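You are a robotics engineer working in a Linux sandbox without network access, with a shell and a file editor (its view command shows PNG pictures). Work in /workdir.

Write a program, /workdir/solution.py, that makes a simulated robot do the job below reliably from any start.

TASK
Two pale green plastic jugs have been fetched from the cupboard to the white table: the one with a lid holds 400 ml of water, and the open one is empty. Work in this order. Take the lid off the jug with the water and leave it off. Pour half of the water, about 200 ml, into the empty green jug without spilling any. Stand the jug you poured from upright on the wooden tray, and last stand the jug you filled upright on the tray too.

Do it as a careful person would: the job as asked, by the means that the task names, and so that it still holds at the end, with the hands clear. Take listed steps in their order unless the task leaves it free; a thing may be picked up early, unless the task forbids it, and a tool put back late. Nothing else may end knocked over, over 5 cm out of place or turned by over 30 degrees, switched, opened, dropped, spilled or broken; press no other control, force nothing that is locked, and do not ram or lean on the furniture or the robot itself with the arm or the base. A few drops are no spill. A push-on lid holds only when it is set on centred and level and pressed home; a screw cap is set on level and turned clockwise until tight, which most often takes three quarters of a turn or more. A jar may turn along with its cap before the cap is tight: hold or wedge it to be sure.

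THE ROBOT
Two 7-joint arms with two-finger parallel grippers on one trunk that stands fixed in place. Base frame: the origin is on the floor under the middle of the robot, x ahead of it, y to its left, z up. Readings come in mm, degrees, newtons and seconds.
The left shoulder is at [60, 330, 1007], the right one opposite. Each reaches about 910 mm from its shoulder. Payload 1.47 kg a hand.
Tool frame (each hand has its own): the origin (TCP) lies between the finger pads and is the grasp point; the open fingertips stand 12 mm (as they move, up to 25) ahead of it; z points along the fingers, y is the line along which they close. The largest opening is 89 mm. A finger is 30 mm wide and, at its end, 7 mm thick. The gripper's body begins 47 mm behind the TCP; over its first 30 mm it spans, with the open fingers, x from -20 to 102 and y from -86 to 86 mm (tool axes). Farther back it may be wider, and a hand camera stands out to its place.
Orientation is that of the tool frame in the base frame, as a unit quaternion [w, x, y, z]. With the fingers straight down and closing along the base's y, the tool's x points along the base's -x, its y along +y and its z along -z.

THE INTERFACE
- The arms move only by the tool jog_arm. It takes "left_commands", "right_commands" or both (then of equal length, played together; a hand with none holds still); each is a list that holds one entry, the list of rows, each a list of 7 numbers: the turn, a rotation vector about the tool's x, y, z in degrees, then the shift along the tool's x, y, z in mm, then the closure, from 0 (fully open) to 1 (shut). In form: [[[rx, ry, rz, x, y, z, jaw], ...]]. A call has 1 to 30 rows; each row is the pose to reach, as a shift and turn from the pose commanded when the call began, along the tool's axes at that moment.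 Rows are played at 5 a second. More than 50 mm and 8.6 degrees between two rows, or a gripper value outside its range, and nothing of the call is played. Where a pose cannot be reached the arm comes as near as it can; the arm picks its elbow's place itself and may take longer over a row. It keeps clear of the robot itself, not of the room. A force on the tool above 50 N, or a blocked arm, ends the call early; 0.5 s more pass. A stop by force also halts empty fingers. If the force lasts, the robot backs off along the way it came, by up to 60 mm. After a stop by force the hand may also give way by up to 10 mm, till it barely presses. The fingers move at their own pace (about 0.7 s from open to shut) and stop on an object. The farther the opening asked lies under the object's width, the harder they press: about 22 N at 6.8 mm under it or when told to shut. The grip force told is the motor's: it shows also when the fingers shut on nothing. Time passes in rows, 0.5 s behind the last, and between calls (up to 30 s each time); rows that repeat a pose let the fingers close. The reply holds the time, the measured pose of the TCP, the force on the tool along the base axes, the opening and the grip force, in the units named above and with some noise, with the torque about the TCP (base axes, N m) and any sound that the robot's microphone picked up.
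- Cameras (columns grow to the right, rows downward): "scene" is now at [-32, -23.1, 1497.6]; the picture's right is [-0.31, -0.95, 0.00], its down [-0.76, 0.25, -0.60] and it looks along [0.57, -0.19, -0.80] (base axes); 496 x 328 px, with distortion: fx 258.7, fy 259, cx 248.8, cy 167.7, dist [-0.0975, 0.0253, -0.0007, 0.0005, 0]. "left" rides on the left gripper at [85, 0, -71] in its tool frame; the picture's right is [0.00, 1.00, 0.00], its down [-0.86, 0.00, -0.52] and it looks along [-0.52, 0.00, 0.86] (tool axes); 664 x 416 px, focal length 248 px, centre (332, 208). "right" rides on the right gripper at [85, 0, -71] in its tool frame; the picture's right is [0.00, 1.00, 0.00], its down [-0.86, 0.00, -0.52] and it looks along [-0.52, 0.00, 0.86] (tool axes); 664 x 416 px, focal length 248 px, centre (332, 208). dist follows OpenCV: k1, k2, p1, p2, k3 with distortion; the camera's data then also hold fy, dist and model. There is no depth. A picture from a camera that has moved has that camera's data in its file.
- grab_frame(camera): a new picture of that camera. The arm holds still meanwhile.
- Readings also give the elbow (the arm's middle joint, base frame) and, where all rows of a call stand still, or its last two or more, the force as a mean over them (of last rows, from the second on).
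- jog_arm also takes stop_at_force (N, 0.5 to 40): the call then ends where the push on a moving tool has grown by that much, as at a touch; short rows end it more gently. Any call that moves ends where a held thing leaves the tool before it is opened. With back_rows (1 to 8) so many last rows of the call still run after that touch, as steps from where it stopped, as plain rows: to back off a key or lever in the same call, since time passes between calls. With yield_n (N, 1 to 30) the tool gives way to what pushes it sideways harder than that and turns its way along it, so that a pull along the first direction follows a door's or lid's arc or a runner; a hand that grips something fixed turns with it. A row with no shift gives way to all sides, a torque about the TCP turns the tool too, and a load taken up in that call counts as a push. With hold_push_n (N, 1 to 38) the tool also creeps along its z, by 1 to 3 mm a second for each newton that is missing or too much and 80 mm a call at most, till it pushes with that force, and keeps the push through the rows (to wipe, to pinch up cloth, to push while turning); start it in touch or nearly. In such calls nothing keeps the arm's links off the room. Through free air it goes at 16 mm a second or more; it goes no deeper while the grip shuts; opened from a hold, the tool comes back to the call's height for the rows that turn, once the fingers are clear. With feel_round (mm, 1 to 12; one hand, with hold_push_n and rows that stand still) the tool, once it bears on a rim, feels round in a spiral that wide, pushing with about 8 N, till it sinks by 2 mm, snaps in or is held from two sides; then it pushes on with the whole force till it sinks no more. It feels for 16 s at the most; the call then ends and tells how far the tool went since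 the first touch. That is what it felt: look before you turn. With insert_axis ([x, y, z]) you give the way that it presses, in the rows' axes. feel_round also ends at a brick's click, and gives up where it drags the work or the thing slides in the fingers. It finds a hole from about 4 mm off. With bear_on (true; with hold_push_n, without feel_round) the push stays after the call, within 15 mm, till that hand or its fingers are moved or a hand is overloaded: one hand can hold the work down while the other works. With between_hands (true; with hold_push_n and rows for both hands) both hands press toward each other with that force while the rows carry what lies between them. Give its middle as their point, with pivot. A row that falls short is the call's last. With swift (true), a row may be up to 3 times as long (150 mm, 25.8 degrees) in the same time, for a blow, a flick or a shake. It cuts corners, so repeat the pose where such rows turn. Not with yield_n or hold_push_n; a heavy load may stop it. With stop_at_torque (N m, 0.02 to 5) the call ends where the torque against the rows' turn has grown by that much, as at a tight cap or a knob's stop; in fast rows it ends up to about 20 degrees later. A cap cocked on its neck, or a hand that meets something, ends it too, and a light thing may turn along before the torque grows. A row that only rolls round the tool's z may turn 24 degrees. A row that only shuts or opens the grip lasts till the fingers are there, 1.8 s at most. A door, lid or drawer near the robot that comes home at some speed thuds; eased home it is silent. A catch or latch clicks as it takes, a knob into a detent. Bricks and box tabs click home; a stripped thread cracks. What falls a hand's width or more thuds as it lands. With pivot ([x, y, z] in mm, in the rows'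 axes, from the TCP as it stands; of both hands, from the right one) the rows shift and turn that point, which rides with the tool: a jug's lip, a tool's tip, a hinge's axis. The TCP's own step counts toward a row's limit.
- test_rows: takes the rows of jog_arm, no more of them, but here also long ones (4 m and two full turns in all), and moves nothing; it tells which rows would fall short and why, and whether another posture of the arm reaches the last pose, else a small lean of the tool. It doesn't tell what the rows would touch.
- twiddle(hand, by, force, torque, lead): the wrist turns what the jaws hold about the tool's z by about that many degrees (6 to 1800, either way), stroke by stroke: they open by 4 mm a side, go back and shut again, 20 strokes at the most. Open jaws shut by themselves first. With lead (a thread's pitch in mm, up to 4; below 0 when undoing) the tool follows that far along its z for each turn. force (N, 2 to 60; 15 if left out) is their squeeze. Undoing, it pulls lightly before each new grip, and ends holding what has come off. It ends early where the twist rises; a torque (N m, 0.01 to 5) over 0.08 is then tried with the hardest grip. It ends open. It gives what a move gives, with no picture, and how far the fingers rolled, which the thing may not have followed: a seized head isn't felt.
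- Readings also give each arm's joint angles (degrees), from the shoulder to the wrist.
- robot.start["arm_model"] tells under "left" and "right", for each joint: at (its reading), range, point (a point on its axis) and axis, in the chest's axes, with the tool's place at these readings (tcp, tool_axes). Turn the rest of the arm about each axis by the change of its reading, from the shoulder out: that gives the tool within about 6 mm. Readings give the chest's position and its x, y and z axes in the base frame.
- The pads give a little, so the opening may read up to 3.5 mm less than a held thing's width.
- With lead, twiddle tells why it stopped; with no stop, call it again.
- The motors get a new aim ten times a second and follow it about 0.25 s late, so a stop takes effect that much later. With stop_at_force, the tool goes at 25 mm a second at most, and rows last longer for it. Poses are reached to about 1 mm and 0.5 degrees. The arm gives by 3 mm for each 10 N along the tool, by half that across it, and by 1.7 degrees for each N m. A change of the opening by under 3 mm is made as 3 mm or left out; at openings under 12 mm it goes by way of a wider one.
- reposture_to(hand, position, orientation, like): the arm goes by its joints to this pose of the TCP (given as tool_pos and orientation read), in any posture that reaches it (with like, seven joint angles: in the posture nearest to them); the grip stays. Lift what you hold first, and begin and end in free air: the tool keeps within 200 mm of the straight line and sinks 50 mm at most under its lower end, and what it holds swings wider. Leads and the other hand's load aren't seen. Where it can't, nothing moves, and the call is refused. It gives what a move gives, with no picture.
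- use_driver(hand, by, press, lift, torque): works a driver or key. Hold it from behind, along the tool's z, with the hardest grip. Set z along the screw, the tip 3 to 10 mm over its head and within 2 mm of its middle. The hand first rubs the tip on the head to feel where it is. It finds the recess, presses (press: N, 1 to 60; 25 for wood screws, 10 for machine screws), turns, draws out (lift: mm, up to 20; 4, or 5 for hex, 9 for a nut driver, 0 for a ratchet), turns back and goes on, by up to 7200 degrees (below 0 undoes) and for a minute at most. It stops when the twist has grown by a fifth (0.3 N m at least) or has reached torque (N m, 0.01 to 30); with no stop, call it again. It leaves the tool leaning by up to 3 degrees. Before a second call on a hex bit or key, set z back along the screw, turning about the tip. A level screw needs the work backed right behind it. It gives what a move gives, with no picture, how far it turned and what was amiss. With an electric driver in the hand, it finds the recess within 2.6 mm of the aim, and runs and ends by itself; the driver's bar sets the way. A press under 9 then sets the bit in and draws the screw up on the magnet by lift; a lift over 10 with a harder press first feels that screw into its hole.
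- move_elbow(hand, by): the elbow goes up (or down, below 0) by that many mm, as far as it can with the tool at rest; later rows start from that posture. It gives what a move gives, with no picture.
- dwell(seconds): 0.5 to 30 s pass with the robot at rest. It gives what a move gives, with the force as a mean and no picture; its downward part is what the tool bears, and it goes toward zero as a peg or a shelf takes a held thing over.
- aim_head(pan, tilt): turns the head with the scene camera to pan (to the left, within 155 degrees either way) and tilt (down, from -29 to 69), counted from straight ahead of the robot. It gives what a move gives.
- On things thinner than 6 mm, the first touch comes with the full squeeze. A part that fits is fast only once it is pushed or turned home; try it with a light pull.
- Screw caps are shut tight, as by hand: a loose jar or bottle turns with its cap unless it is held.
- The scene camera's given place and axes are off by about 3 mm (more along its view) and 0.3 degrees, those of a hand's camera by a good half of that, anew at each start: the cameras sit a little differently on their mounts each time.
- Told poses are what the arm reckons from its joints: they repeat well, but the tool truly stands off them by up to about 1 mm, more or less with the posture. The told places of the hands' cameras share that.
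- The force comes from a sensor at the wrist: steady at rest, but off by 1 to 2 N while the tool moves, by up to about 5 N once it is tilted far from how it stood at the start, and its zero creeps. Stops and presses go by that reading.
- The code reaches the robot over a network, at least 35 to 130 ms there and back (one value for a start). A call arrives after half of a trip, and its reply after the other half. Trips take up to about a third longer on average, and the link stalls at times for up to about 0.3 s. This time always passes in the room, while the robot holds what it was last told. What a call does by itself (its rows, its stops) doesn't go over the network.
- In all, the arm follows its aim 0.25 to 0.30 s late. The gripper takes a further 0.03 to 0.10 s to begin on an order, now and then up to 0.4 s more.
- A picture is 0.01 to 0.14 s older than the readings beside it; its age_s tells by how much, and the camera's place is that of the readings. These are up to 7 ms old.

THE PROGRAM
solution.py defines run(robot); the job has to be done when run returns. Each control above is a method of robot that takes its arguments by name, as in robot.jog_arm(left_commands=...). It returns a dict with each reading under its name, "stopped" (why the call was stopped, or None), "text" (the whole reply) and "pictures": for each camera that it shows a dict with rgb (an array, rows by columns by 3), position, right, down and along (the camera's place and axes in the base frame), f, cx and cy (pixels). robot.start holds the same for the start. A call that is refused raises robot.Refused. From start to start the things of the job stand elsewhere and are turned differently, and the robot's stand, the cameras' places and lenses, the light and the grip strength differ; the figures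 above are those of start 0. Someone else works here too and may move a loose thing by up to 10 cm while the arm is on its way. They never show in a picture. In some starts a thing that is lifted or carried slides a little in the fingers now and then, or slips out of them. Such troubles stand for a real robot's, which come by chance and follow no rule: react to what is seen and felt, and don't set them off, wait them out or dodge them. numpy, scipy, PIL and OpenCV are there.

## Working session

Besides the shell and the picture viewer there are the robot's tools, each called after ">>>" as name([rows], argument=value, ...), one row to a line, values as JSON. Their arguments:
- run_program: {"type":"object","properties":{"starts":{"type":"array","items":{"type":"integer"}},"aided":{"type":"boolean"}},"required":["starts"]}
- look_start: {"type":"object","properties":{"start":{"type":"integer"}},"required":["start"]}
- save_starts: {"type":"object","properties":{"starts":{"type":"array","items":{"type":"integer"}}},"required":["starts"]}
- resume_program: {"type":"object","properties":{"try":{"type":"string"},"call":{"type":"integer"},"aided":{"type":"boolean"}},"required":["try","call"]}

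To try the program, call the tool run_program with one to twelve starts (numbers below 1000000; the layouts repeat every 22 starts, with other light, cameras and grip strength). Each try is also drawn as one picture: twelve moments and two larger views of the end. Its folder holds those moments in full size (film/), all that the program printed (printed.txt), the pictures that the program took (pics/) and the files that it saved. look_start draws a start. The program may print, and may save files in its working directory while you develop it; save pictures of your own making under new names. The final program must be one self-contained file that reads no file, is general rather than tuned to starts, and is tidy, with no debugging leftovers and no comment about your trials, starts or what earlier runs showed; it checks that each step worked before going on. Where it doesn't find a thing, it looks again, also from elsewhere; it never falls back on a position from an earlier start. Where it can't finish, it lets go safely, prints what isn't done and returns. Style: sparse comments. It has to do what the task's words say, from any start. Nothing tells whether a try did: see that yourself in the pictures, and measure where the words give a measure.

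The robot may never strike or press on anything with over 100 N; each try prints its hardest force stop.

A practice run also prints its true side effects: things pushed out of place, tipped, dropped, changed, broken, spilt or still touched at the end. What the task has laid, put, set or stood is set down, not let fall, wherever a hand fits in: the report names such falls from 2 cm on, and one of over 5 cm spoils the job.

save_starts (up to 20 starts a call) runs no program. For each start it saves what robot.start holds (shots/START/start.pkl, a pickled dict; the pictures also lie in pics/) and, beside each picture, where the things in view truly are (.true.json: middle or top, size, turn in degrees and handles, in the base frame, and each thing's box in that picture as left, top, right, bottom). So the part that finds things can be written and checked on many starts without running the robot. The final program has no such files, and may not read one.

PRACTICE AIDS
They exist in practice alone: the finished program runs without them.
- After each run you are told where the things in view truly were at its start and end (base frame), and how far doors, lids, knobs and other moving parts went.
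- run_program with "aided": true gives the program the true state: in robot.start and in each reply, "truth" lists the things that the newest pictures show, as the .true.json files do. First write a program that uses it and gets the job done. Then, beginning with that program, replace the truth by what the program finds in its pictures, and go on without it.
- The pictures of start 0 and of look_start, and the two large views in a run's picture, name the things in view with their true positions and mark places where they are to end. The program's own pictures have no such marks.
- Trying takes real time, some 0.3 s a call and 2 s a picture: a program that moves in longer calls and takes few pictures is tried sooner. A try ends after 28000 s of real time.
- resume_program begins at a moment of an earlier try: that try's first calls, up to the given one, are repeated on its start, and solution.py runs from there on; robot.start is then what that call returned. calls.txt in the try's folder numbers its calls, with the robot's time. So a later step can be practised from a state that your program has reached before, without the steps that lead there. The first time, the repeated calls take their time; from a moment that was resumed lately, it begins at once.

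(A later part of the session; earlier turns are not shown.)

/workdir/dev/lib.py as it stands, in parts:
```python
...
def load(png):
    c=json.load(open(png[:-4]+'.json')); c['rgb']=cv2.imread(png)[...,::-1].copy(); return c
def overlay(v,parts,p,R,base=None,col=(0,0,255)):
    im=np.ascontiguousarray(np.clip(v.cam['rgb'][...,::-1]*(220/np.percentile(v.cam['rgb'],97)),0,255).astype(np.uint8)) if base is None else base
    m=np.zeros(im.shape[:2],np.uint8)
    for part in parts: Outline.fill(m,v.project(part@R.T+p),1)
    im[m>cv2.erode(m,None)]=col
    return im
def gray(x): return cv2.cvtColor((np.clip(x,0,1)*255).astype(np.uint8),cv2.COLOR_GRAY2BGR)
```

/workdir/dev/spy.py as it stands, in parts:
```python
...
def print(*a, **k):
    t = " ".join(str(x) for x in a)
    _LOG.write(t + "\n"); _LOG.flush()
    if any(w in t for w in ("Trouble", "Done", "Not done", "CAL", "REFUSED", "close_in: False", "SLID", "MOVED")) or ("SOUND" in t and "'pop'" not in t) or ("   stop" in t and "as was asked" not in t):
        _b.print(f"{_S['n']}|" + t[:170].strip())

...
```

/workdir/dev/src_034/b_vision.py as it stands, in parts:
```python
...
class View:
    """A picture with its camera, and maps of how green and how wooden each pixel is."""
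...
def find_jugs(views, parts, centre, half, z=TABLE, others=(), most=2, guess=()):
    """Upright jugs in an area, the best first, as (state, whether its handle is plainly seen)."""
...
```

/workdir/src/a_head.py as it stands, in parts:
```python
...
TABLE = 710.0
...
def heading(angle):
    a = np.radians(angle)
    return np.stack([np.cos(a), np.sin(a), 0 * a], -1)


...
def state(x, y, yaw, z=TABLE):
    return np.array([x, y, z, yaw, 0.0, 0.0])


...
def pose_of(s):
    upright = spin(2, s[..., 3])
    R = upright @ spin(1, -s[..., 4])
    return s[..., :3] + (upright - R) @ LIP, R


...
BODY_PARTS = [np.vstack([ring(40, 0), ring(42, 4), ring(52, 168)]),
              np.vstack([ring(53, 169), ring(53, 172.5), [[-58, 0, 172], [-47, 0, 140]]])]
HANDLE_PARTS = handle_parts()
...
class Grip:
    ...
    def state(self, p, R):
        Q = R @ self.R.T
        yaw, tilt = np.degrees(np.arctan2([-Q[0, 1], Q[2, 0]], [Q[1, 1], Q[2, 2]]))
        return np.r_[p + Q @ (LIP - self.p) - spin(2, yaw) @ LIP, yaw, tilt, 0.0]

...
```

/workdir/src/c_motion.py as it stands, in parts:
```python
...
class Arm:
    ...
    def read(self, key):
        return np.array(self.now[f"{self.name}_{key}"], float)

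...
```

>>> run_program(starts=[100,101,102,103,104,105,106,107,108,109,110,111])

```text
start 100: the program ran to its end; ended at 341 s after 179 calls; force stops 0; side effects: none; picture: runs/042_start100/film.png
truly, at the start (base frame, mm): jug middle [513.0, -226.0, 797.0], turned -176.0 degrees; jug middle [492.0, 153.0, 797.0], turned -77.0 degrees; tray top [742.0, 20.0, 719.0], turned -90.0 degrees; jug lid middle [514.0, -245.0, 882.0], turned -176.0 degrees
truly, at the end (base frame, mm): jug middle [729.0, -70.0, 806.0], turned -20.0 degrees; jug middle [707.0, 129.0, 806.0], turned -136.0 degrees; tray top [742.0, 20.0, 719.0], turned -90.0 degrees
86|[86 164s] check_grip: SLID [ 93.   -3.6 110. ] fit [ 0.   7.5 -6.5] [0. 2. 0.] sup 0.75 [ 492.3   89.3  752.4 -102.2   54.     0. ]
99|[99 192s] check_grip: SLID [ 93.   -3.6 110. ] fit [ 0.  -0.5  0. ] [ 0.  -0.5  0. ] sup 0.79 [ 496.1   82.9  748.7 -102.2   54.     0. ]
146|CAL filled jug holds 208; poured 200; water 400; lag 1.9
179|Done.

start 101: the program ran to its end; ended at 327 s after 173 calls; force stops 0; side effects: none; picture: runs/042_start101/film.png
truly, at the start (base frame, mm): jug middle [520.0, -343.0, 797.0], turned -30.0 degrees; jug middle [515.0, -94.0, 797.0], turned 47.0 degrees; tray top [770.0, -176.0, 719.0], turned -90.0 degrees; jug lid middle [530.0, -326.0, 882.0], turned -30.0 degrees
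truly, at the end (base frame, mm): jug middle [802.0, -111.0, 806.0], turned -71.0 degrees; jug middle [790.0, -271.0, 806.0], turned 29.0 degrees; tray top [770.0, -176.0, 719.0], turned -90.0 degrees
142|CAL filled jug holds 191; poured 199; water 409; lag 1.9
173|Done.

start 102: the program ran to its end; ended at 316 s after 165 calls; force stops 0; side effects: none; picture: runs/042_start102/film.png
truly, at the start (base frame, mm): jug middle [478.0, -212.0, 797.0], turned 36.0 degrees; jug middle [465.0, 11.0, 797.0], turned 106.0 degrees; tray top [739.0, 20.0, 719.0], turned -90.0 degrees; jug lid middle [467.0, -196.0, 882.0], turned 36.0 degrees
truly, at the end (base frame, mm): jug middle [708.0, -73.0, 806.0], turned 49.0 degrees; jug middle [757.0, 126.0, 806.0], turned 137.0 degrees; tray top [739.0, 20.0, 719.0], turned -90.0 degrees
133|CAL filled jug holds 194; poured 205; water 409; lag 1.6
165|Done.

start 103: the program ran to its end; ended at 337 s after 174 calls; force stops 0; side effects: none; picture: runs/042_start103/film.png
truly, at the start (base frame, mm): jug middle [520.0, -331.0, 797.0], turned -30.0 degrees; jug middle [520.0, -70.0, 797.0], turned 19.0 degrees; tray top [770.0, -164.0, 719.0], turned -90.0 degrees; jug lid middle [530.0, -314.0, 882.0], turned -30.0 degrees
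truly, at the end (base frame, mm): jug middle [752.0, -73.0, 806.0], turned -84.0 degrees; jug middle [718.0, -250.0, 806.0], turned -46.0 degrees; tray top [770.0, -164.0, 719.0], turned -90.0 degrees
137|CAL filled jug holds 200; poured 201; water 406; lag 2.1
174|Done.

start 104: the program ran to its end; ended at 287 s after 161 calls; force stops 0; side effects: none; picture: runs/042_start104/film.png
truly, at the start (base frame, mm): jug middle [540.0, -248.0, 797.0], turned 131.0 degrees; jug middle [573.0, 32.0, 797.0], turned -91.0 degrees; tray top [820.0, -76.0, 719.0], turned -90.0 degrees; jug lid middle [525.0, -261.0, 882.0], turned 131.0 degrees
truly, at the end (base frame, mm): jug middle [809.0, 38.0, 806.0], turned 129.0 degrees; jug middle [809.0, -153.0, 806.0], turned -117.0 degrees; tray top [820.0, -76.0, 719.0], turned -90.0 degrees
128|CAL filled jug holds 194; poured 194; water 403; lag 2.2
161|Done.

start 105: the program ran to its end; ended at 734 s after 381 calls; force stops 0; side effects: none; picture: runs/042_start105/film.png
truly, at the start (base frame, mm): jug middle [457.0, -271.0, 797.0], turned 170.0 degrees; jug middle [472.0, -84.0, 797.0], turned 115.0 degrees; tray top [770.0, -155.0, 719.0], turned -90.0 degrees; jug lid middle [454.0, -290.0, 882.0], turned 170.0 degrees
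truly, at the end (base frame, mm): jug middle [761.0, -59.0, 806.0], turned -76.0 degrees; jug middle [776.0, -275.0, 806.0], turned 55.0 degrees; tray top [770.0, -155.0, 719.0], turned -90.0 degrees
81|[81 159s] check_grip: SLID [ 93.  -11.6 131.5] fit [ 0.  -0.5 15. ] [0. 5. 0.] sup 0.92 [361.2  31.4 773.8 126.1   0.    0. ]
85|[85 168s] check_grip: SLID [ 93.  -11.6 131.5] fit [ 0.  -1.  -0.5] [0.  0.5 0. ] sup 0.83 [408.6 -29.6 748.7 126.1  54.    0. ]
98|[98 196s] check_grip: SLID [ 93.  -11.6 131.5] fit [ 0.  -0.5 -1. ] [0. 0. 0.] sup 0.83 [408.1 -28.1 748.7 126.1  54.    0. ]
118|[118 244s] check_grip: SLID [ 93.  -11.6 131.5] fit [ 0.  0. -2.] [0.  2.5 0. ] sup 0.90 [ 780.   -56.5  799.  -166.8    0.     0. ]
145|[145 298s] close_in: False r+1 e1.00 c0.22 ['in', 'to stand', 'down', 'out'] yaw 24 gap 24.4 0.1 F [ 0.1 -0.1 -0.7]
159|[159 323s] close_in: False r+1 e1.00 c0.21 ['in', 'to stand', 'down', 'out'] yaw 25 gap 24.4 0.2 F [-0.6 -0.4 -1.2]
173|[173 349s] close_in: False r+1 e1.00 c0.20 ['in', 'to stand', 'down', 'out'] yaw 24 gap 24.4 0.1 F [-0.2 -0.2 -0.8]
187|[187 375s] close_in: False r+1 e1.00 c0.22 ['in', 'to stand', 'down', 'out'] yaw 25 gap 24.4 0.1 F [-0.5 -0.2 -1.3]
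202|[202 403s] close_in: False r+1 e1.00 c0.21 ['in', 'to stand', 'down', 'out'] yaw 24 gap 24.4 0.0 F [ 0.1 -0.4 -1.2]
207|MOVED empty jug by [16.  5.] True
216|[216 428s] close_in: False r+1 e1.00 c0.20 ['in', 'to stand', 'down', 'out'] yaw 24 gap 24.4 0.0 F [-0.1 -0.2 -1. ]
216|Trouble: found no way to take the empty jug
230|[230 454s] close_in: False r+1 e1.00 c0.19 ['in', 'to stand', 'down', 'out'] yaw 24 gap 24.4 0.0 F [-0.5 -0.1 -1. ]
244|[244 480s] close_in: False r+1 e1.00 c0.22 ['in', 'to stand', 'down', 'out'] yaw 25 gap 24.4 0.0 F [-0.5 -0.1 -1. ]
259|[259 507s] close_in: False r+1 e1.00 c0.21 ['in', 'to stand', 'down', 'out'] yaw 24 gap 24.4 0.2 F [-0.1 -0.4 -1. ]
265|MOVED empty jug by [16.   4.5] True
274|[274 536s] close_in: False r+1 e1.00 c0.21 ['in', 'to stand', 'down', 'out'] yaw 24 gap 24.4 0.1 F [-0.6 -0.1 -1. ]
288|[288 565s] close_in: False r+1 e1.00 c0.22 ['in', 'to stand', 'down', 'out'] yaw 24 gap 24.4 0.1 F [-0.1 -0.2 -0.9]
300|CAL filled jug holds 0; poured 195; water 400; lag 2.8
306|Trouble: the right hand did not get its grip
314|MOVED empty jug by [15.5 12.5] True
323|[323 628s] close_in: False r+1 e1.00 c0.24 ['in', 'to stand', 'down', 'out'] yaw 40 gap 24.0 0.0 F [ 0.2 -0.3 -0.7]
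337|[337 654s] close_in: False r+1 e1.00 c0.20 ['in', 'to stand', 'down', 'out'] yaw 40 gap 24.0 0.0 F [-0.6 -0.2 -0.8]
342|MOVED empty jug by [17.   6.5] True
349|CAL filled jug holds 194; poured 195; water 400; lag 2.8
381|Done.

start 106: the program ran to its end; ended at 332 s after 178 calls; force stops 0; side effects: none; picture: runs/042_start106/film.png
truly, at the start (base frame, mm): jug middle [520.0, -341.0, 797.0], turned -30.0 degrees; jug middle [530.0, -94.0, 797.0], turned -9.0 degrees; tray top [770.0, -174.0, 719.0], turned -90.0 degrees; jug lid middle [530.0, -324.0, 882.0], turned -30.0 degrees
truly, at the end (base frame, mm): jug middle [792.0, -89.0, 806.0], turned -80.0 degrees; jug middle [765.0, -274.0, 806.0], turned -43.0 degrees; tray top [770.0, -174.0, 719.0], turned -90.0 degrees
117|[117 233s] check_grip: SLID [ 93.   -6.1 124.5] fit [0. 2. 3.] [0.  2.5 0. ] sup 0.95 [ 809.5  -75.1  795.7 -167.1    0.     0. ]
144|CAL filled jug holds 182; poured 192; water 403; lag 2.1
178|Done.

start 107: the program ran to its end; ended at 345 s after 181 calls; force stops 0; side effects: none; picture: runs/042_start107/film.png
truly, at the start (base frame, mm): jug middle [499.0, -229.0, 797.0], turned -12.0 degrees; jug middle [513.0, 15.0, 797.0], turned 180.0 degrees; tray top [770.0, -75.0, 719.0], turned -90.0 degrees; jug lid middle [503.0, -210.0, 882.0], turned -12.0 degrees
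truly, at the end (base frame, mm): jug middle [722.0, 20.0, 806.0], turned -88.0 degrees; jug middle [745.0, -159.0, 806.0], turned -117.0 degrees; tray top [770.0, -75.0, 719.0], turned -90.0 degrees
85|[85 161s] check_grip: SLID [ 93.   -9.6 126.5] fit [0. 0. 5.] [0.  0.5 0. ] sup 0.93 [ 441.   -39.2  745.7 -153.7   54.     0. ]
98|[98 188s] check_grip: SLID [ 93.   -9.6 126.5] fit [0. 0. 0.] [0.  0.5 0. ] sup 0.94 [ 444.4  -37.8  748.7 -153.7   54.     0. ]
122|[122 242s] check_grip: SLID [ 93.   -9.6 126.5] fit [0. 0. 1.] [0. 0. 0.] sup 0.93 [ 741.    15.   799.  -179.1    0.     0. ]
148|CAL filled jug holds 185; poured 192; water 403; lag 2.8
181|Done.

start 108: the program ran to its end; ended at 314 s after 160 calls; force stops 0; side effects: none; picture: runs/042_start108/film.png
truly, at the start (base frame, mm): jug middle [515.0, -268.0, 797.0], turned -60.0 degrees; jug middle [549.0, 4.0, 797.0], turned 55.0 degrees; tray top [820.0, -119.0, 719.0], turned -90.0 degrees; jug lid middle [532.0, -258.0, 882.0], turned -60.0 degrees
truly, at the end (base frame, mm): jug middle [822.0, -14.0, 806.0], turned -66.0 degrees; jug middle [823.0, -232.0, 806.0], turned 49.0 degrees; tray top [820.0, -119.0, 719.0], turned -90.0 degrees
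129|CAL filled jug holds 205; poured 197; water 400; lag 1.9
137|MOVED tray by [ -2.  -17.5]
160|Done.

start 109: the program ran to its end; ended at 338 s after 173 calls; force stops 0; side effects: none; picture: runs/042_start109/film.png
truly, at the start (base frame, mm): jug middle [426.0, -287.0, 797.0], turned -36.0 degrees; jug middle [423.0, 69.0, 797.0], turned -75.0 degrees; tray top [678.0, -30.0, 719.0], turned -90.0 degrees; jug lid middle [437.0, -271.0, 882.0], turned -36.0 degrees
truly, at the end (base frame, mm): jug middle [689.0, 87.0, 806.0], turned 130.0 degrees; jug middle [660.0, -114.0, 806.0], turned -100.0 degrees; tray top [678.0, -30.0, 719.0], turned -90.0 degrees
141|CAL filled jug holds 197; poured 199; water 409; lag 2.1
173|Done.

start 110: the program ran to its end; ended at 381 s after 199 calls; force stops 0; side effects: none; picture: runs/042_start110/film.png
truly, at the start (base frame, mm): jug middle [570.0, -325.0, 797.0], turned -30.0 degrees; jug middle [584.0, -99.0, 797.0], turned 176.0 degrees; tray top [820.0, -158.0, 719.0], turned -90.0 degrees; jug lid middle [580.0, -308.0, 882.0], turned -30.0 degrees
truly, at the end (base frame, mm): jug middle [843.0, -275.0, 806.0], turned 46.0 degrees; jug middle [816.0, -59.0, 806.0], turned -156.0 degrees; tray top [820.0, -158.0, 719.0], turned -90.0 degrees
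100|[100 204s] check_grip: SLID [ 93.  -18.6 130. ] fit [ 0.  -7.5 13.5] [  0.  -10.5   0. ] sup 0.70 [ 652.2 -162.3  742.3  -28.7   54.5    0. ]
122|[122 240s] check_grip: SLID [ 93.  -18.6 130. ] fit [ 0.  -0.5  0. ] [0.  0.5 0. ] sup 0.66 [ 650.1 -155.2  748.7  -28.7   54.     0. ]
169|CAL filled jug holds 191; poured 206; water 393; lag 1.9
199|Done.

start 111: the program ran to its end; ended at 386 s after 204 calls; force stops 0; side effects: none; picture: runs/042_start111/film.png
truly, at the start (base frame, mm): jug middle [494.0, -165.0, 797.0], turned -161.0 degrees; jug middle [465.0, 17.0, 797.0], turned -110.0 degrees; tray top [770.0, -18.0, 719.0], turned -90.0 degrees; jug lid middle [500.0, -183.0, 882.0], turned -161.0 degrees
truly, at the end (base frame, mm): jug middle [753.0, -99.0, 806.0], turned -103.0 degrees; jug middle [750.0, 91.0, 806.0], turned -82.0 degrees; tray top [770.0, -18.0, 719.0], turned -90.0 degrees
173|CAL filled jug holds 200; poured 202; water 397; lag 1.3
204|Done.
```

```bash
cd /workdir; sed -n '/\[12[0-9] /,$p' runs/042_start105/log.txt | cut -c1-200 | head -190; ls runs/042_start105/pics | wc -l
```

```text
[125 261s] set_down: 
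[133 274s] locate: full jug True 3v [ 782.5  -51.5 -169.5] 
[133 274s] locate_tray: True [ 769.  -152.5    0. ] 
[133 274s] locate: empty jug True 3v [454.5 -88.   24. ] 
[136 274s] locate: empty jug True 3v [453.5 -88.   24. ] 
[136 274s] locate_tray: True [ 769.  -151.5    0. ] 
[136 274s] locate: full jug True 3v [ 782.5  -51.5 -169.5] 
[136 274s] plan_taking: empty jug turning False r+1 e1.00 c0.22 ['in', 'to stand', 'down', 'out'] yaw 24 turn None
[141 290s] locate: full jug True 2v [ 784.5  -51.5 -165. ] 
[141 290s] locate: empty jug True 2v [450.5 -93.   24.5] 
[143 294s] locate: empty jug False 1v [439.5 -92.5 109.5] 
[145 298s] close_in: False r+1 e1.00 c0.22 ['in', 'to stand', 'down', 'out'] yaw 24 gap 24.4 0.1 F [ 0.1 -0.1 -0.7]
[150 304s] locate: empty jug True 3v [454.5 -88.5  25. ] 
[150 304s] locate_tray: True [ 768.5 -150.5    0. ] 
[150 304s] locate: full jug True 3v [ 783.   -51.5 -169. ] 
[150 304s] plan_taking: empty jug turning False r+1 e1.00 c0.21 ['in', 'to stand', 'down', 'out'] yaw 25 turn None
[155 316s] locate: full jug True 2v [ 785.   -51.5 -169. ] 
[155 316s] locate: empty jug True 2v [450.5 -93.5  25. ] 
[157 320s] locate: empty jug True 1v [439.5 -93.  113.5] 
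[159 323s] close_in: False r+1 e1.00 c0.21 ['in', 'to stand', 'down', 'out'] yaw 25 gap 24.4 0.2 F [-0.6 -0.4 -1.2]
[164 329s] locate: empty jug True 3v [454.5 -88.   24. ] 
[164 329s] locate_tray: True [ 768.5 -152.5    0. ] 
[164 329s] locate: full jug True 3v [ 783.   -51.5 -169. ] 
[164 329s] plan_taking: empty jug turning False r+1 e1.00 c0.20 ['in', 'to stand', 'down', 'out'] yaw 24 turn None
[169 341s] locate: full jug True 2v [ 784.5  -52.  -165.5] 
[169 341s] locate: empty jug True 2v [451. -93.  25.] 
[171 345s] locate: empty jug True 1v [439.5 -93.  111. ] 
[173 349s] close_in: False r+1 e1.00 c0.20 ['in', 'to stand', 'down', 'out'] yaw 24 gap 24.4 0.1 F [-0.2 -0.2 -0.8]
   repost 174 right [-25.6   8.6  12.2  96.3  35.2  89.2 -12.1] off [ 3.9 -0.  -4.2 -0.1  0.4  0.2 -0.4]
[178 355s] locate: empty jug True 3v [454.5 -89.   25. ] 
[178 355s] locate_tray: True [ 768.5 -150.5    0. ] 
[178 355s] locate: full jug True 3v [ 782.5  -52.  -169.5] 
[178 355s] plan_taking: empty jug turning False r+1 e1.00 c0.22 ['in', 'to stand', 'down', 'out'] yaw 25 turn None
[183 368s] locate: full jug True 2v [ 783.5  -52.5 -165. ] 
[183 368s] locate: empty jug True 2v [450.5 -93.5  26. ] 
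[185 371s] locate: empty jug True 1v [439.5 -93.5 114. ] 
[187 375s] close_in: False r+1 e1.00 c0.22 ['in', 'to stand', 'down', 'out'] yaw 25 gap 24.4 0.1 F [-0.5 -0.2 -1.3]
   repost 188 right [-25.2   8.9  12.1  95.8  35.   89.7 -12. ] off [ 4.4 -0.3 -5.2  0.2  0.9  0.3 -0.6]
[192 381s] locate: empty jug True 3v [454.  -88.5  24. ] 
[192 381s] locate_tray: True [ 769.5 -152.5    0. ] 
[192 381s] locate: full jug True 3v [ 783.   -51.5 -169. ] 
[192 381s] plan_taking: empty jug turning False r+1 e1.00 c0.21 ['in', 'to stand', 'down', 'out'] yaw 24 turn None
   repost 194 right [ -6.9  10.5 -28.4  98.8  54.7 107.   22.7] off [-4.6 -0.3  5.2 -0.2 -0.7 -0.7  0.2]
   repost 195 right [ 18.7  41.2 -57.2  92.4  85.1 126.  -54.4] off [-2.5 -2.2  4.5 -0.1 -2.5 -2.5  0.4]
   repost 196 right [  44.3   71.8  -85.9   86.   115.6  145.  -131.5] off [-0.4 -3.8  3.9 -0.3 -5.5 -3.4 -2. ]
[198 396s] locate: full jug True 2v [ 785.  -52. -169.] 
[198 396s] locate: empty jug True 2v [449.5 -93.   25.5] 
[200 399s] locate: empty jug False 1v [438.5 -92.5 109. ] 
[202 403s] close_in: False r+1 e1.00 c0.21 ['in', 'to stand', 'down', 'out'] yaw 24 gap 24.4 0.0 F [ 0.1 -0.4 -1.2]
[207 409s] locate: empty jug True 3v [454.5 -87.5  24.5] 
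   MOVED empty jug by [16.  5.] True 
[207 409s] locate_tray: True [ 769.5 -150.5    0. ] 
[207 409s] locate: full jug True 3v [ 782.5  -52.  -169.5] 
[207 409s] plan_taking: empty jug turning False r+1 e1.00 c0.20 ['in', 'to stand', 'down', 'out'] yaw 24 turn None
[212 421s] locate: full jug True 2v [ 783.5  -52.5 -165. ] 
[212 421s] locate: empty jug True 2v [450.  -93.5  25. ] 
[214 424s] locate: empty jug False 1v [439.  -92.5 110. ] 
[216 428s] close_in: False r+1 e1.00 c0.20 ['in', 'to stand', 'down', 'out'] yaw 24 gap 24.4 0.0 F [-0.1 -0.2 -1. ]
Trouble: found no way to take the empty jug
[221 434s] locate: empty jug True 3v [454. -88.  24.] 
[221 434s] locate_tray: True [ 768.5 -151.5    0. ] 
[221 434s] locate: full jug True 3v [ 783.   -51.5 -169. ] 
[221 434s] plan_taking: empty jug turning False r+1 e1.00 c0.19 ['in', 'to stand', 'down', 'out'] yaw 24 turn None
   repost 223 right [-24.7   8.5  11.2  96.3  35.9  89.2 -12.2] off [ 4.  -0.1 -4.2 -0.1  0.4  0.3 -0.1]
[226 447s] locate: full jug True 2v [ 784.5  -51.5 -165. ] 
[226 447s] locate: empty jug True 2v [450.  -93.5  25.5] 
[228 450s] locate: empty jug False 1v [440.  -92.5  26.5] 
[230 454s] close_in: False r+1 e1.00 c0.19 ['in', 'to stand', 'down', 'out'] yaw 24 gap 24.4 0.0 F [-0.5 -0.1 -1. ]
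[235 460s] locate: empty jug True 3v [455.  -88.5  25. ] 
[235 460s] locate_tray: True [ 769. -152.    0.] 
[235 460s] locate: full jug True 3v [ 782.5  -52.  -169. ] 
[235 460s] plan_taking: empty jug turning False r+1 e1.00 c0.22 ['in', 'to stand', 'down', 'out'] yaw 25 turn None
[240 472s] locate: full jug True 2v [ 783.5  -53.  -165.5] 
[240 472s] locate: empty jug True 2v [450.  -93.5  25. ] 
[242 476s] locate: empty jug True 1v [439. -93. 113.] 
[244 480s] close_in: False r+1 e1.00 c0.22 ['in', 'to stand', 'down', 'out'] yaw 25 gap 24.4 0.0 F [-0.5 -0.1 -1. ]
[249 486s] locate: empty jug True 3v [454.  -88.5  24.5] 
[249 486s] locate_tray: True [ 769. -152.    0.] 
[249 486s] locate: full jug True 3v [ 782.5  -52.5 -170. ] 
[249 486s] plan_taking: empty jug turning False r+1 e1.00 c0.21 ['in', 'to stand', 'down', 'out'] yaw 24 turn None
   repost 252 right [ 19.2  43.6 -59.7  92.2  88.6 128.  -52.9] off [-2.3 -2.7  4.6  0.  -3.1 -3.   0.1]
   repost 253 right [  44.3   75.3  -89.2   85.8  121.   148.  -129.5] off [-0.1 -3.6  3.6 -0.3 -5.6 -3.2 -2. ]
[255 500s] locate: full jug True 2v [ 784.   -52.5 -170. ] 
[255 500s] locate: empty jug True 2v [449.  -93.5  26. ] 
[257 504s] locate: empty jug True 1v [439.  -93.5 113. ] 
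[259 507s] close_in: False r+1 e1.00 c0.21 ['in', 'to stand', 'down', 'out'] yaw 24 gap 24.4 0.2 F [-0.1 -0.4 -1. ]
   repost 260 right [ 18.4  41.3 -57.2  91.2  84.5 126.8 -55.1] off [-2.4 -2.3  4.4  0.1 -2.6 -2.6  0.2]
[265 515s] locate: empty jug True 3v [455.  -89.   24.5] 
   MOVED empty jug by [16.   4.5] True 
[265 515s] locate_tray: True [ 769.  -152.5    0. ] 
[265 515s] locate: full jug True 3v [ 783.5  -52.5 -170. ] 
[265 515s] plan_taking: empty jug turning False r+1 e1.00 c0.21 ['in', 'to stand', 'down', 'out'] yaw 24 turn None
[270 528s] locate: full jug True 2v [ 784.   -52.5 -170. ] 
[270 528s] locate: empty jug True 2v [450. -93.  25.] 
[272 532s] locate: empty jug False 1v [439. -93. 111.] 
[274 536s] close_in: False r+1 e1.00 c0.21 ['in', 'to stand', 'down', 'out'] yaw 24 gap 24.4 0.1 F [-0.6 -0.1 -1. ]
[279 543s] locate: empty jug True 3v [454.  -88.5  24.5] 
[279 543s] locate_tray: True [ 769.  -152.5    0. ] 
[279 543s] locate: full jug True 3v [ 782.5  -51.  -169. ] 
[279 543s] plan_taking: empty jug turning False r+1 e1.00 c0.22 ['in', 'to stand', 'down', 'out'] yaw 24 turn None
[284 557s] locate: full jug True 2v [ 784.5  -52.  -169. ] 
[284 557s] locate: empty jug True 2v [449.  -93.5  25. ] 
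[286 561s] locate: empty jug False 1v [449.  -93.5  25. ] 
[288 565s] close_in: False r+1 e1.00 c0.22 ['in', 'to stand', 'down', 'out'] yaw 24 gap 24.4 0.1 F [-0.1 -0.2 -0.9]
   repost 289 right [-25.3   8.6  11.7  96.5  35.5  89.5 -12.4] off [ 4.8  0.1 -5.4 -0.4  0.7  0.7 -0.5]
[293 571s] locate: empty jug True 3v [455.  -88.5  25. ] 
[293 571s] locate_tray: True [ 769.  -152.5    0. ] 
[293 571s] locate: full jug True 3v [ 782.5  -51.5 -169. ] 
[293 571s] plan_taking: empty jug turning False r+1 e1.00 c0.20 ['in', 'to stand', 'down', 'out'] yaw 25 turn None
[298 584s] locate: full jug True 2v [ 785.5  -51.5 -169. ] 
[298 584s] locate: empty jug True 2v [450.  -93.5  25. ] 
[300 587s] locate: empty jug True 1v [441.  -92.5  25. ] 
   CAL filled jug holds 0; poured 195; water 400; lag 2.8
[302 590s] locate: empty jug True 1v [437.  -98.5  25. ] 
[304 592s] locate: empty jug True 1v [439.  -96.5  25. ] 
Trouble: the right hand did not get its grip
[314 608s] locate: empty jug True 3v [454.5 -84.   40. ] 
   MOVED empty jug by [15.5 12.5] True 
[314 608s] locate_tray: True [ 769. -152.    0.] 
[314 608s] locate: full jug True 3v [ 782.5  -52.  -169.5] 
[314 608s] plan_taking: empty jug turning False r+1 e1.00 c0.24 ['in', 'to stand', 'down', 'out'] yaw 40 turn None
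[319 620s] locate: full jug True 2v [ 778.5  -56.5 -169.5] 
[319 620s] locate: empty jug True 2v [449.5 -89.   40. ] 
[321 624s] locate: empty jug False 1v [449.5 -89.   40. ] 
[323 628s] close_in: False r+1 e1.00 c0.24 ['in', 'to stand', 'down', 'out'] yaw 40 gap 24.0 0.0 F [ 0.2 -0.3 -0.7]
[328 634s] locate: empty jug True 3v [454.5 -83.5  40. ] 
[328 634s] locate_tray: True [ 769.  -152.    -0.5] 
[328 634s] locate: full jug True 3v [ 783.   -52.  -169.5] 
[328 634s] plan_taking: empty jug turning False r+1 e1.00 c0.20 ['in', 'to stand', 'down', 'out'] yaw 40 turn None
[333 647s] locate: full jug True 2v [ 778.5  -56.  -169.5] 
[333 647s] locate: empty jug True 2v [449.5 -86.   39. ] 
[335 650s] locate: empty jug False 1v [438. -90. 114.] 
[337 654s] close_in: False r+1 e1.00 c0.20 ['in', 'to stand', 'down', 'out'] yaw 40 gap 24.0 0.0 F [-0.6 -0.2 -0.8]
[342 660s] locate: empty jug True 3v [455.  -83.5  41. ] 
   MOVED empty jug by [17.   6.5] True 
[342 660s] locate_tray: True [ 769. -152.    0.] 
[342 660s] locate: full jug True 3v [ 782.5  -52.  -170. ] 
[342 660s] plan_taking: empty jug turning False r+1 e1.00 c0.23 ['in', 'to stand', 'down', 'out'] yaw 41 turn None
   repost 345 right [  30.1   67.   -64.    56.1  101.6  138.6 -130.5] off [-1.6 -2.1  5.5 -0.5 -5.1 -2.5 -0.4]
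[347 674s] locate: full jug True 2v [ 778.5  -56.  -170. ] 
[347 674s] locate: empty jug True 2v [451.  -88.5  41. ] 
[349 677s] locate: empty jug True 1v [453.5 -88.5  42.5] 
   CAL filled jug holds 194; poured 195; water 400; lag 2.8
[351 679s] locate: empty jug True 1v [453.5 -88.5  42. ] 
[353 683s] close_in: True r+1 e1.00 c0.23 ['in', 'to stand', 'down', 'out'] yaw 41 gap 8.8 28.0 F [-0.3  0.2 -0.9]
[356 691s] watch: left [724.8  38.6 971.2]
[358 691s] locate_tray: True [ 766. -161.    0.] 
[366 703s] locate_tray: True [ 767. -155.    0.] 
[366 703s] check_grip: [ 93.   -8.6 114.5] fit [ 0.   2.5 -2. ] [ 0. -2.  0.] sup 0.79 [ 766.3 -260.7  801.3  -35.9    0.     0. ] 
   stop 369 jog_arm stopped in row 10 (right hand): the force on the tool changed by as much as was asked; the commanded pose now lies on the row's line, as far along as  [2.0, 1.2, 0.7] [-0.2, -0.9, 
   stop 370 jog_arm stopped in row 7 (right hand): the force on the tool changed by as much as was asked; the commanded pose now lies on the row's line, as far along as t [1.9, 1.1, 0.8] [-0.2, -0.5, 
[373 720s] set_down: 
[381 734s] locate: empty jug True 3v [ 761.8 -261.8  -39. ] 
[381 734s] locate_tray: True [ 769.  -151.5    0. ] 
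[381 734s] locate: full jug True 3v [ 783.5  -52.  -170.5] 
Done.
296
```

View /workdir/runs/042_start105/film.png

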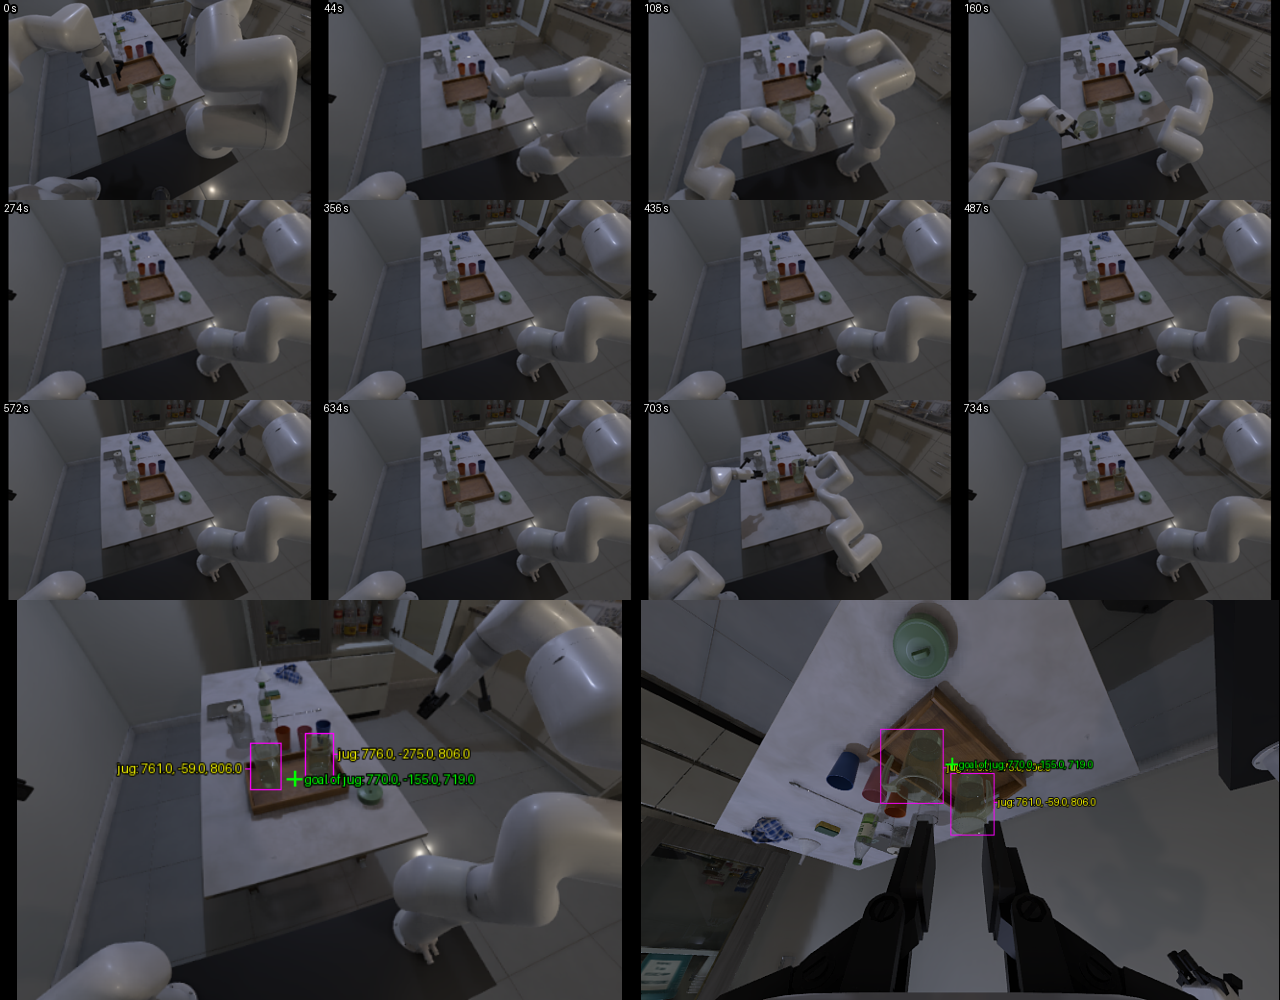

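```bash
cd /workdir; cat dev/lib.py; ls runs/042_start105/pics | grep png | tr '\n' ' '; sed -n 136,146p runs/042_start105/calls.txt | cut -c1-160; cat dev/mont.py
```

```text
import pickle, json, time, sys, os, glob
exec(''.join(open(f).read() for f in sorted(glob.glob('src/*.py'))))
np.set_printoptions(precision=1,suppress=True,linewidth=190)
class R0:
    def __init__(s,i): s.start=pickle.load(open(f'shots/{i}/start.pkl','rb'))
def truth(i):
    T=json.load(open(f'shots/{i}/pics/000_scene.true.json'))['things']
    J=sorted([state(*(np.array(t['centre'])-19.5*heading(t['yaw']-90))[:2],wrap(t['yaw']-90)) for t in T if t['name']=='jug'],key=lambda s:s[1])
    tr=[t for t in T if t['name']=='tray'][0]
    return J[0],J[1],state(*tr['top'][:2],wrap(tr['yaw']+90))
def setq(arm,q):
    p,R=arm.chain(np.array([q],float))[:2]
    arm.now=dict(arm.now); arm.now[arm.name+'_joint angles']=list(q); arm.now[arm.name+'_tool_pos']=p[0]
    arm.now[arm.name+'_orientation']=np.roll(Rotation.from_matrix(R[0]).as_quat(),1); arm.aim=arm.pose()
def load(png):
    c=json.load(open(png[:-4]+'.json')); c['rgb']=cv2.imread(png)[...,::-1].copy(); return c
def overlay(v,parts,p,R,base=None,col=(0,0,255)):
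    im=np.ascontiguousarray(np.clip(v.cam['rgb'][...,::-1]*(220/np.percentile(v.cam['rgb'],97)),0,255).astype(np.uint8)) if base is None else base
    m=np.zeros(im.shape[:2],np.uint8)
    for part in parts: Outline.fill(m,v.project(part@R.T+p),1)
    im[m>cv2.erode(m,None)]=col
    return im
def gray(x): return cv2.cvtColor((np.clip(x,0,1)*255).astype(np.uint8),cv2.COLOR_GRAY2BGR)
000_left.png 000_right.png 000_scene.png 007_left.png 008_right.png 009_scene.png 011_left.png 012_right.png 013_scene.png 017_right.png 018_scene.png 020_right.png 038_left.png 039_scene.png 041_left.png 044_left.png 054_right.png 055_scene.png 057_right.png 083_left.png 084_right.png 085_scene.png 090_right.png 091_scene.png 098_left.png 099_right.png 101_scene.png 103_left.png 104_right.png 105_scene.png 114_left.png 115_right.png 116_scene.png 118_left.png 119_right.png 120_scene.png 128_left.png 129_right.png 130_scene.png 133_right.png 134_scene.png 140_left.png 141_right.png 142_scene.png 157_left.png 158_right.png 159_scene.png 160_left.png 161_right.png 162_scene.png 166_right.png 167_scene.png 169_right.png 174_left.png 175_right.png 176_scene.png 180_right.png 181_scene.png 183_right.png 188_left.png 189_right.png 190_scene.png 194_right.png 195_scene.png 197_right.png 202_left.png 203_right.png 204_scene.png 208_right.png 209_scene.png 211_right.png 216_left.png 217_right.png 218_scene.png 223_right.png 224_scene.png 226_right.png 231_left.png 232_right.png 233_scene.png 237_right.png 238_scene.png 240_right.png 245_left.png 246_right.png 247_scene.png 251_right.png 252_scene.png 254_right.png 259_left.png 260_right.png 261_scene.png 265_right.png 266_scene.png 268_right.png 273_left.png 274_right.png 275_scene.png 280_right.png 281_scene.png 283_right.png 289_left.png 290_right.png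 291_scene.png 295_right.png 296_scene.png 298_right.png 303_left.png 304_right.png 305_scene.png 309_right.png 310_scene.png 312_right.png 317_left.png 318_right.png 319_scene.png 323_right.png 324_scene.png 326_right.png 328_right.png 330_right.png 338_left.png 339_right.png 340_scene.png 344_right.png 345_scene.png 347_right.png 352_left.png 353_right.png 354_scene.png 358_right.png 359_scene.png 361_right.png 366_left.png 367_right.png 368_scene.png 372_right.png 373_scene.png 375_right.png 377_right.png 383_left.png 384_scene.png 390_left.png 391_right.png 392_scene.png 405_left.png 406_right.png 407_scene.png 136 277.8 s grab_frame
137 283.9 s jog_arm
138 287.1 s reposture_to
139 290.0 s reposture_to
140 290.1 s grab_frame
141 290.3 s grab_frame
142 293.9 s jog_arm
143 294.1 s grab_frame
144 295.6 s jog_arm
145 297.5 s jog_arm
146 300.9 s reposture_to
import sys,cv2,numpy as np
out=sys.argv[1]; cols=int(sys.argv[2]); sc=float(sys.argv[3])
ims=[]
for f in sys.argv[4:]:
    im=cv2.imread(f); g=np.percentile(im,97); im=np.clip(im*(220/g),0,255).astype(np.uint8)
    im=cv2.resize(im,(int(664*sc),int(416*sc)),interpolation=cv2.INTER_CUBIC)
    cv2.putText(im,'/'.join(f.split('/')[-3::2]),(5,15),0,0.5,(0,255,255),1); ims.append(im)
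while len(ims)%cols: ims.append(ims[0]*0)
cv2.imwrite(out,np.vstack([np.hstack(ims[i:i+cols]) for i in range(0,len(ims),cols)]))
```

```bash
cd /workdir; cat > dev/u1.py <<'E'
exec(open('dev/lib.py').read())
tr=state(*(np.array([472,-84,0])-19.5*heading(25))[:2],25)
rows=[]
for n in ('166_right','169_right','328_right'):
    v=View(load(f'runs/042_start105/pics/{n}.png'))
    parts=HANDLE_PARTS+BODY_PARTS
    f=find_jugs([v],parts,tr[:2],(140,140),TABLE,[],guess=[tr[:3]])
    print(n,tr,f)
    raw=overlay(v,[],*pose_of(tr))
    im=overlay(v,parts,*pose_of(tr),col=(0,255,0))
    if f: overlay(v,parts,*pose_of(f[0][0]),base=im)
    g=gray(v.plastic); g[v.clear<0.5]=(90,0,0)
    rows.append(np.hstack([im,g]))
cv2.imwrite('dev/o.png',np.vstack(rows))
E
python3 dev/u1.py
```

```text
166_right [454.3 -92.2 710.   25.    0.    0. ] [(array([448.8, -93.2, 710. ,  25. ,   0. ,   0. ]), np.True_)]
169_right [454.3 -92.2 710.   25.    0.    0. ] [(array([454.3, -94.2, 710. ,  27. ,   0. ,   0. ]), np.True_)]
328_right [454.3 -92.2 710.   25.    0.    0. ] [(array([451.3, -89.2, 710. ,  24. ,   0. ,   0. ]), np.True_)]
```

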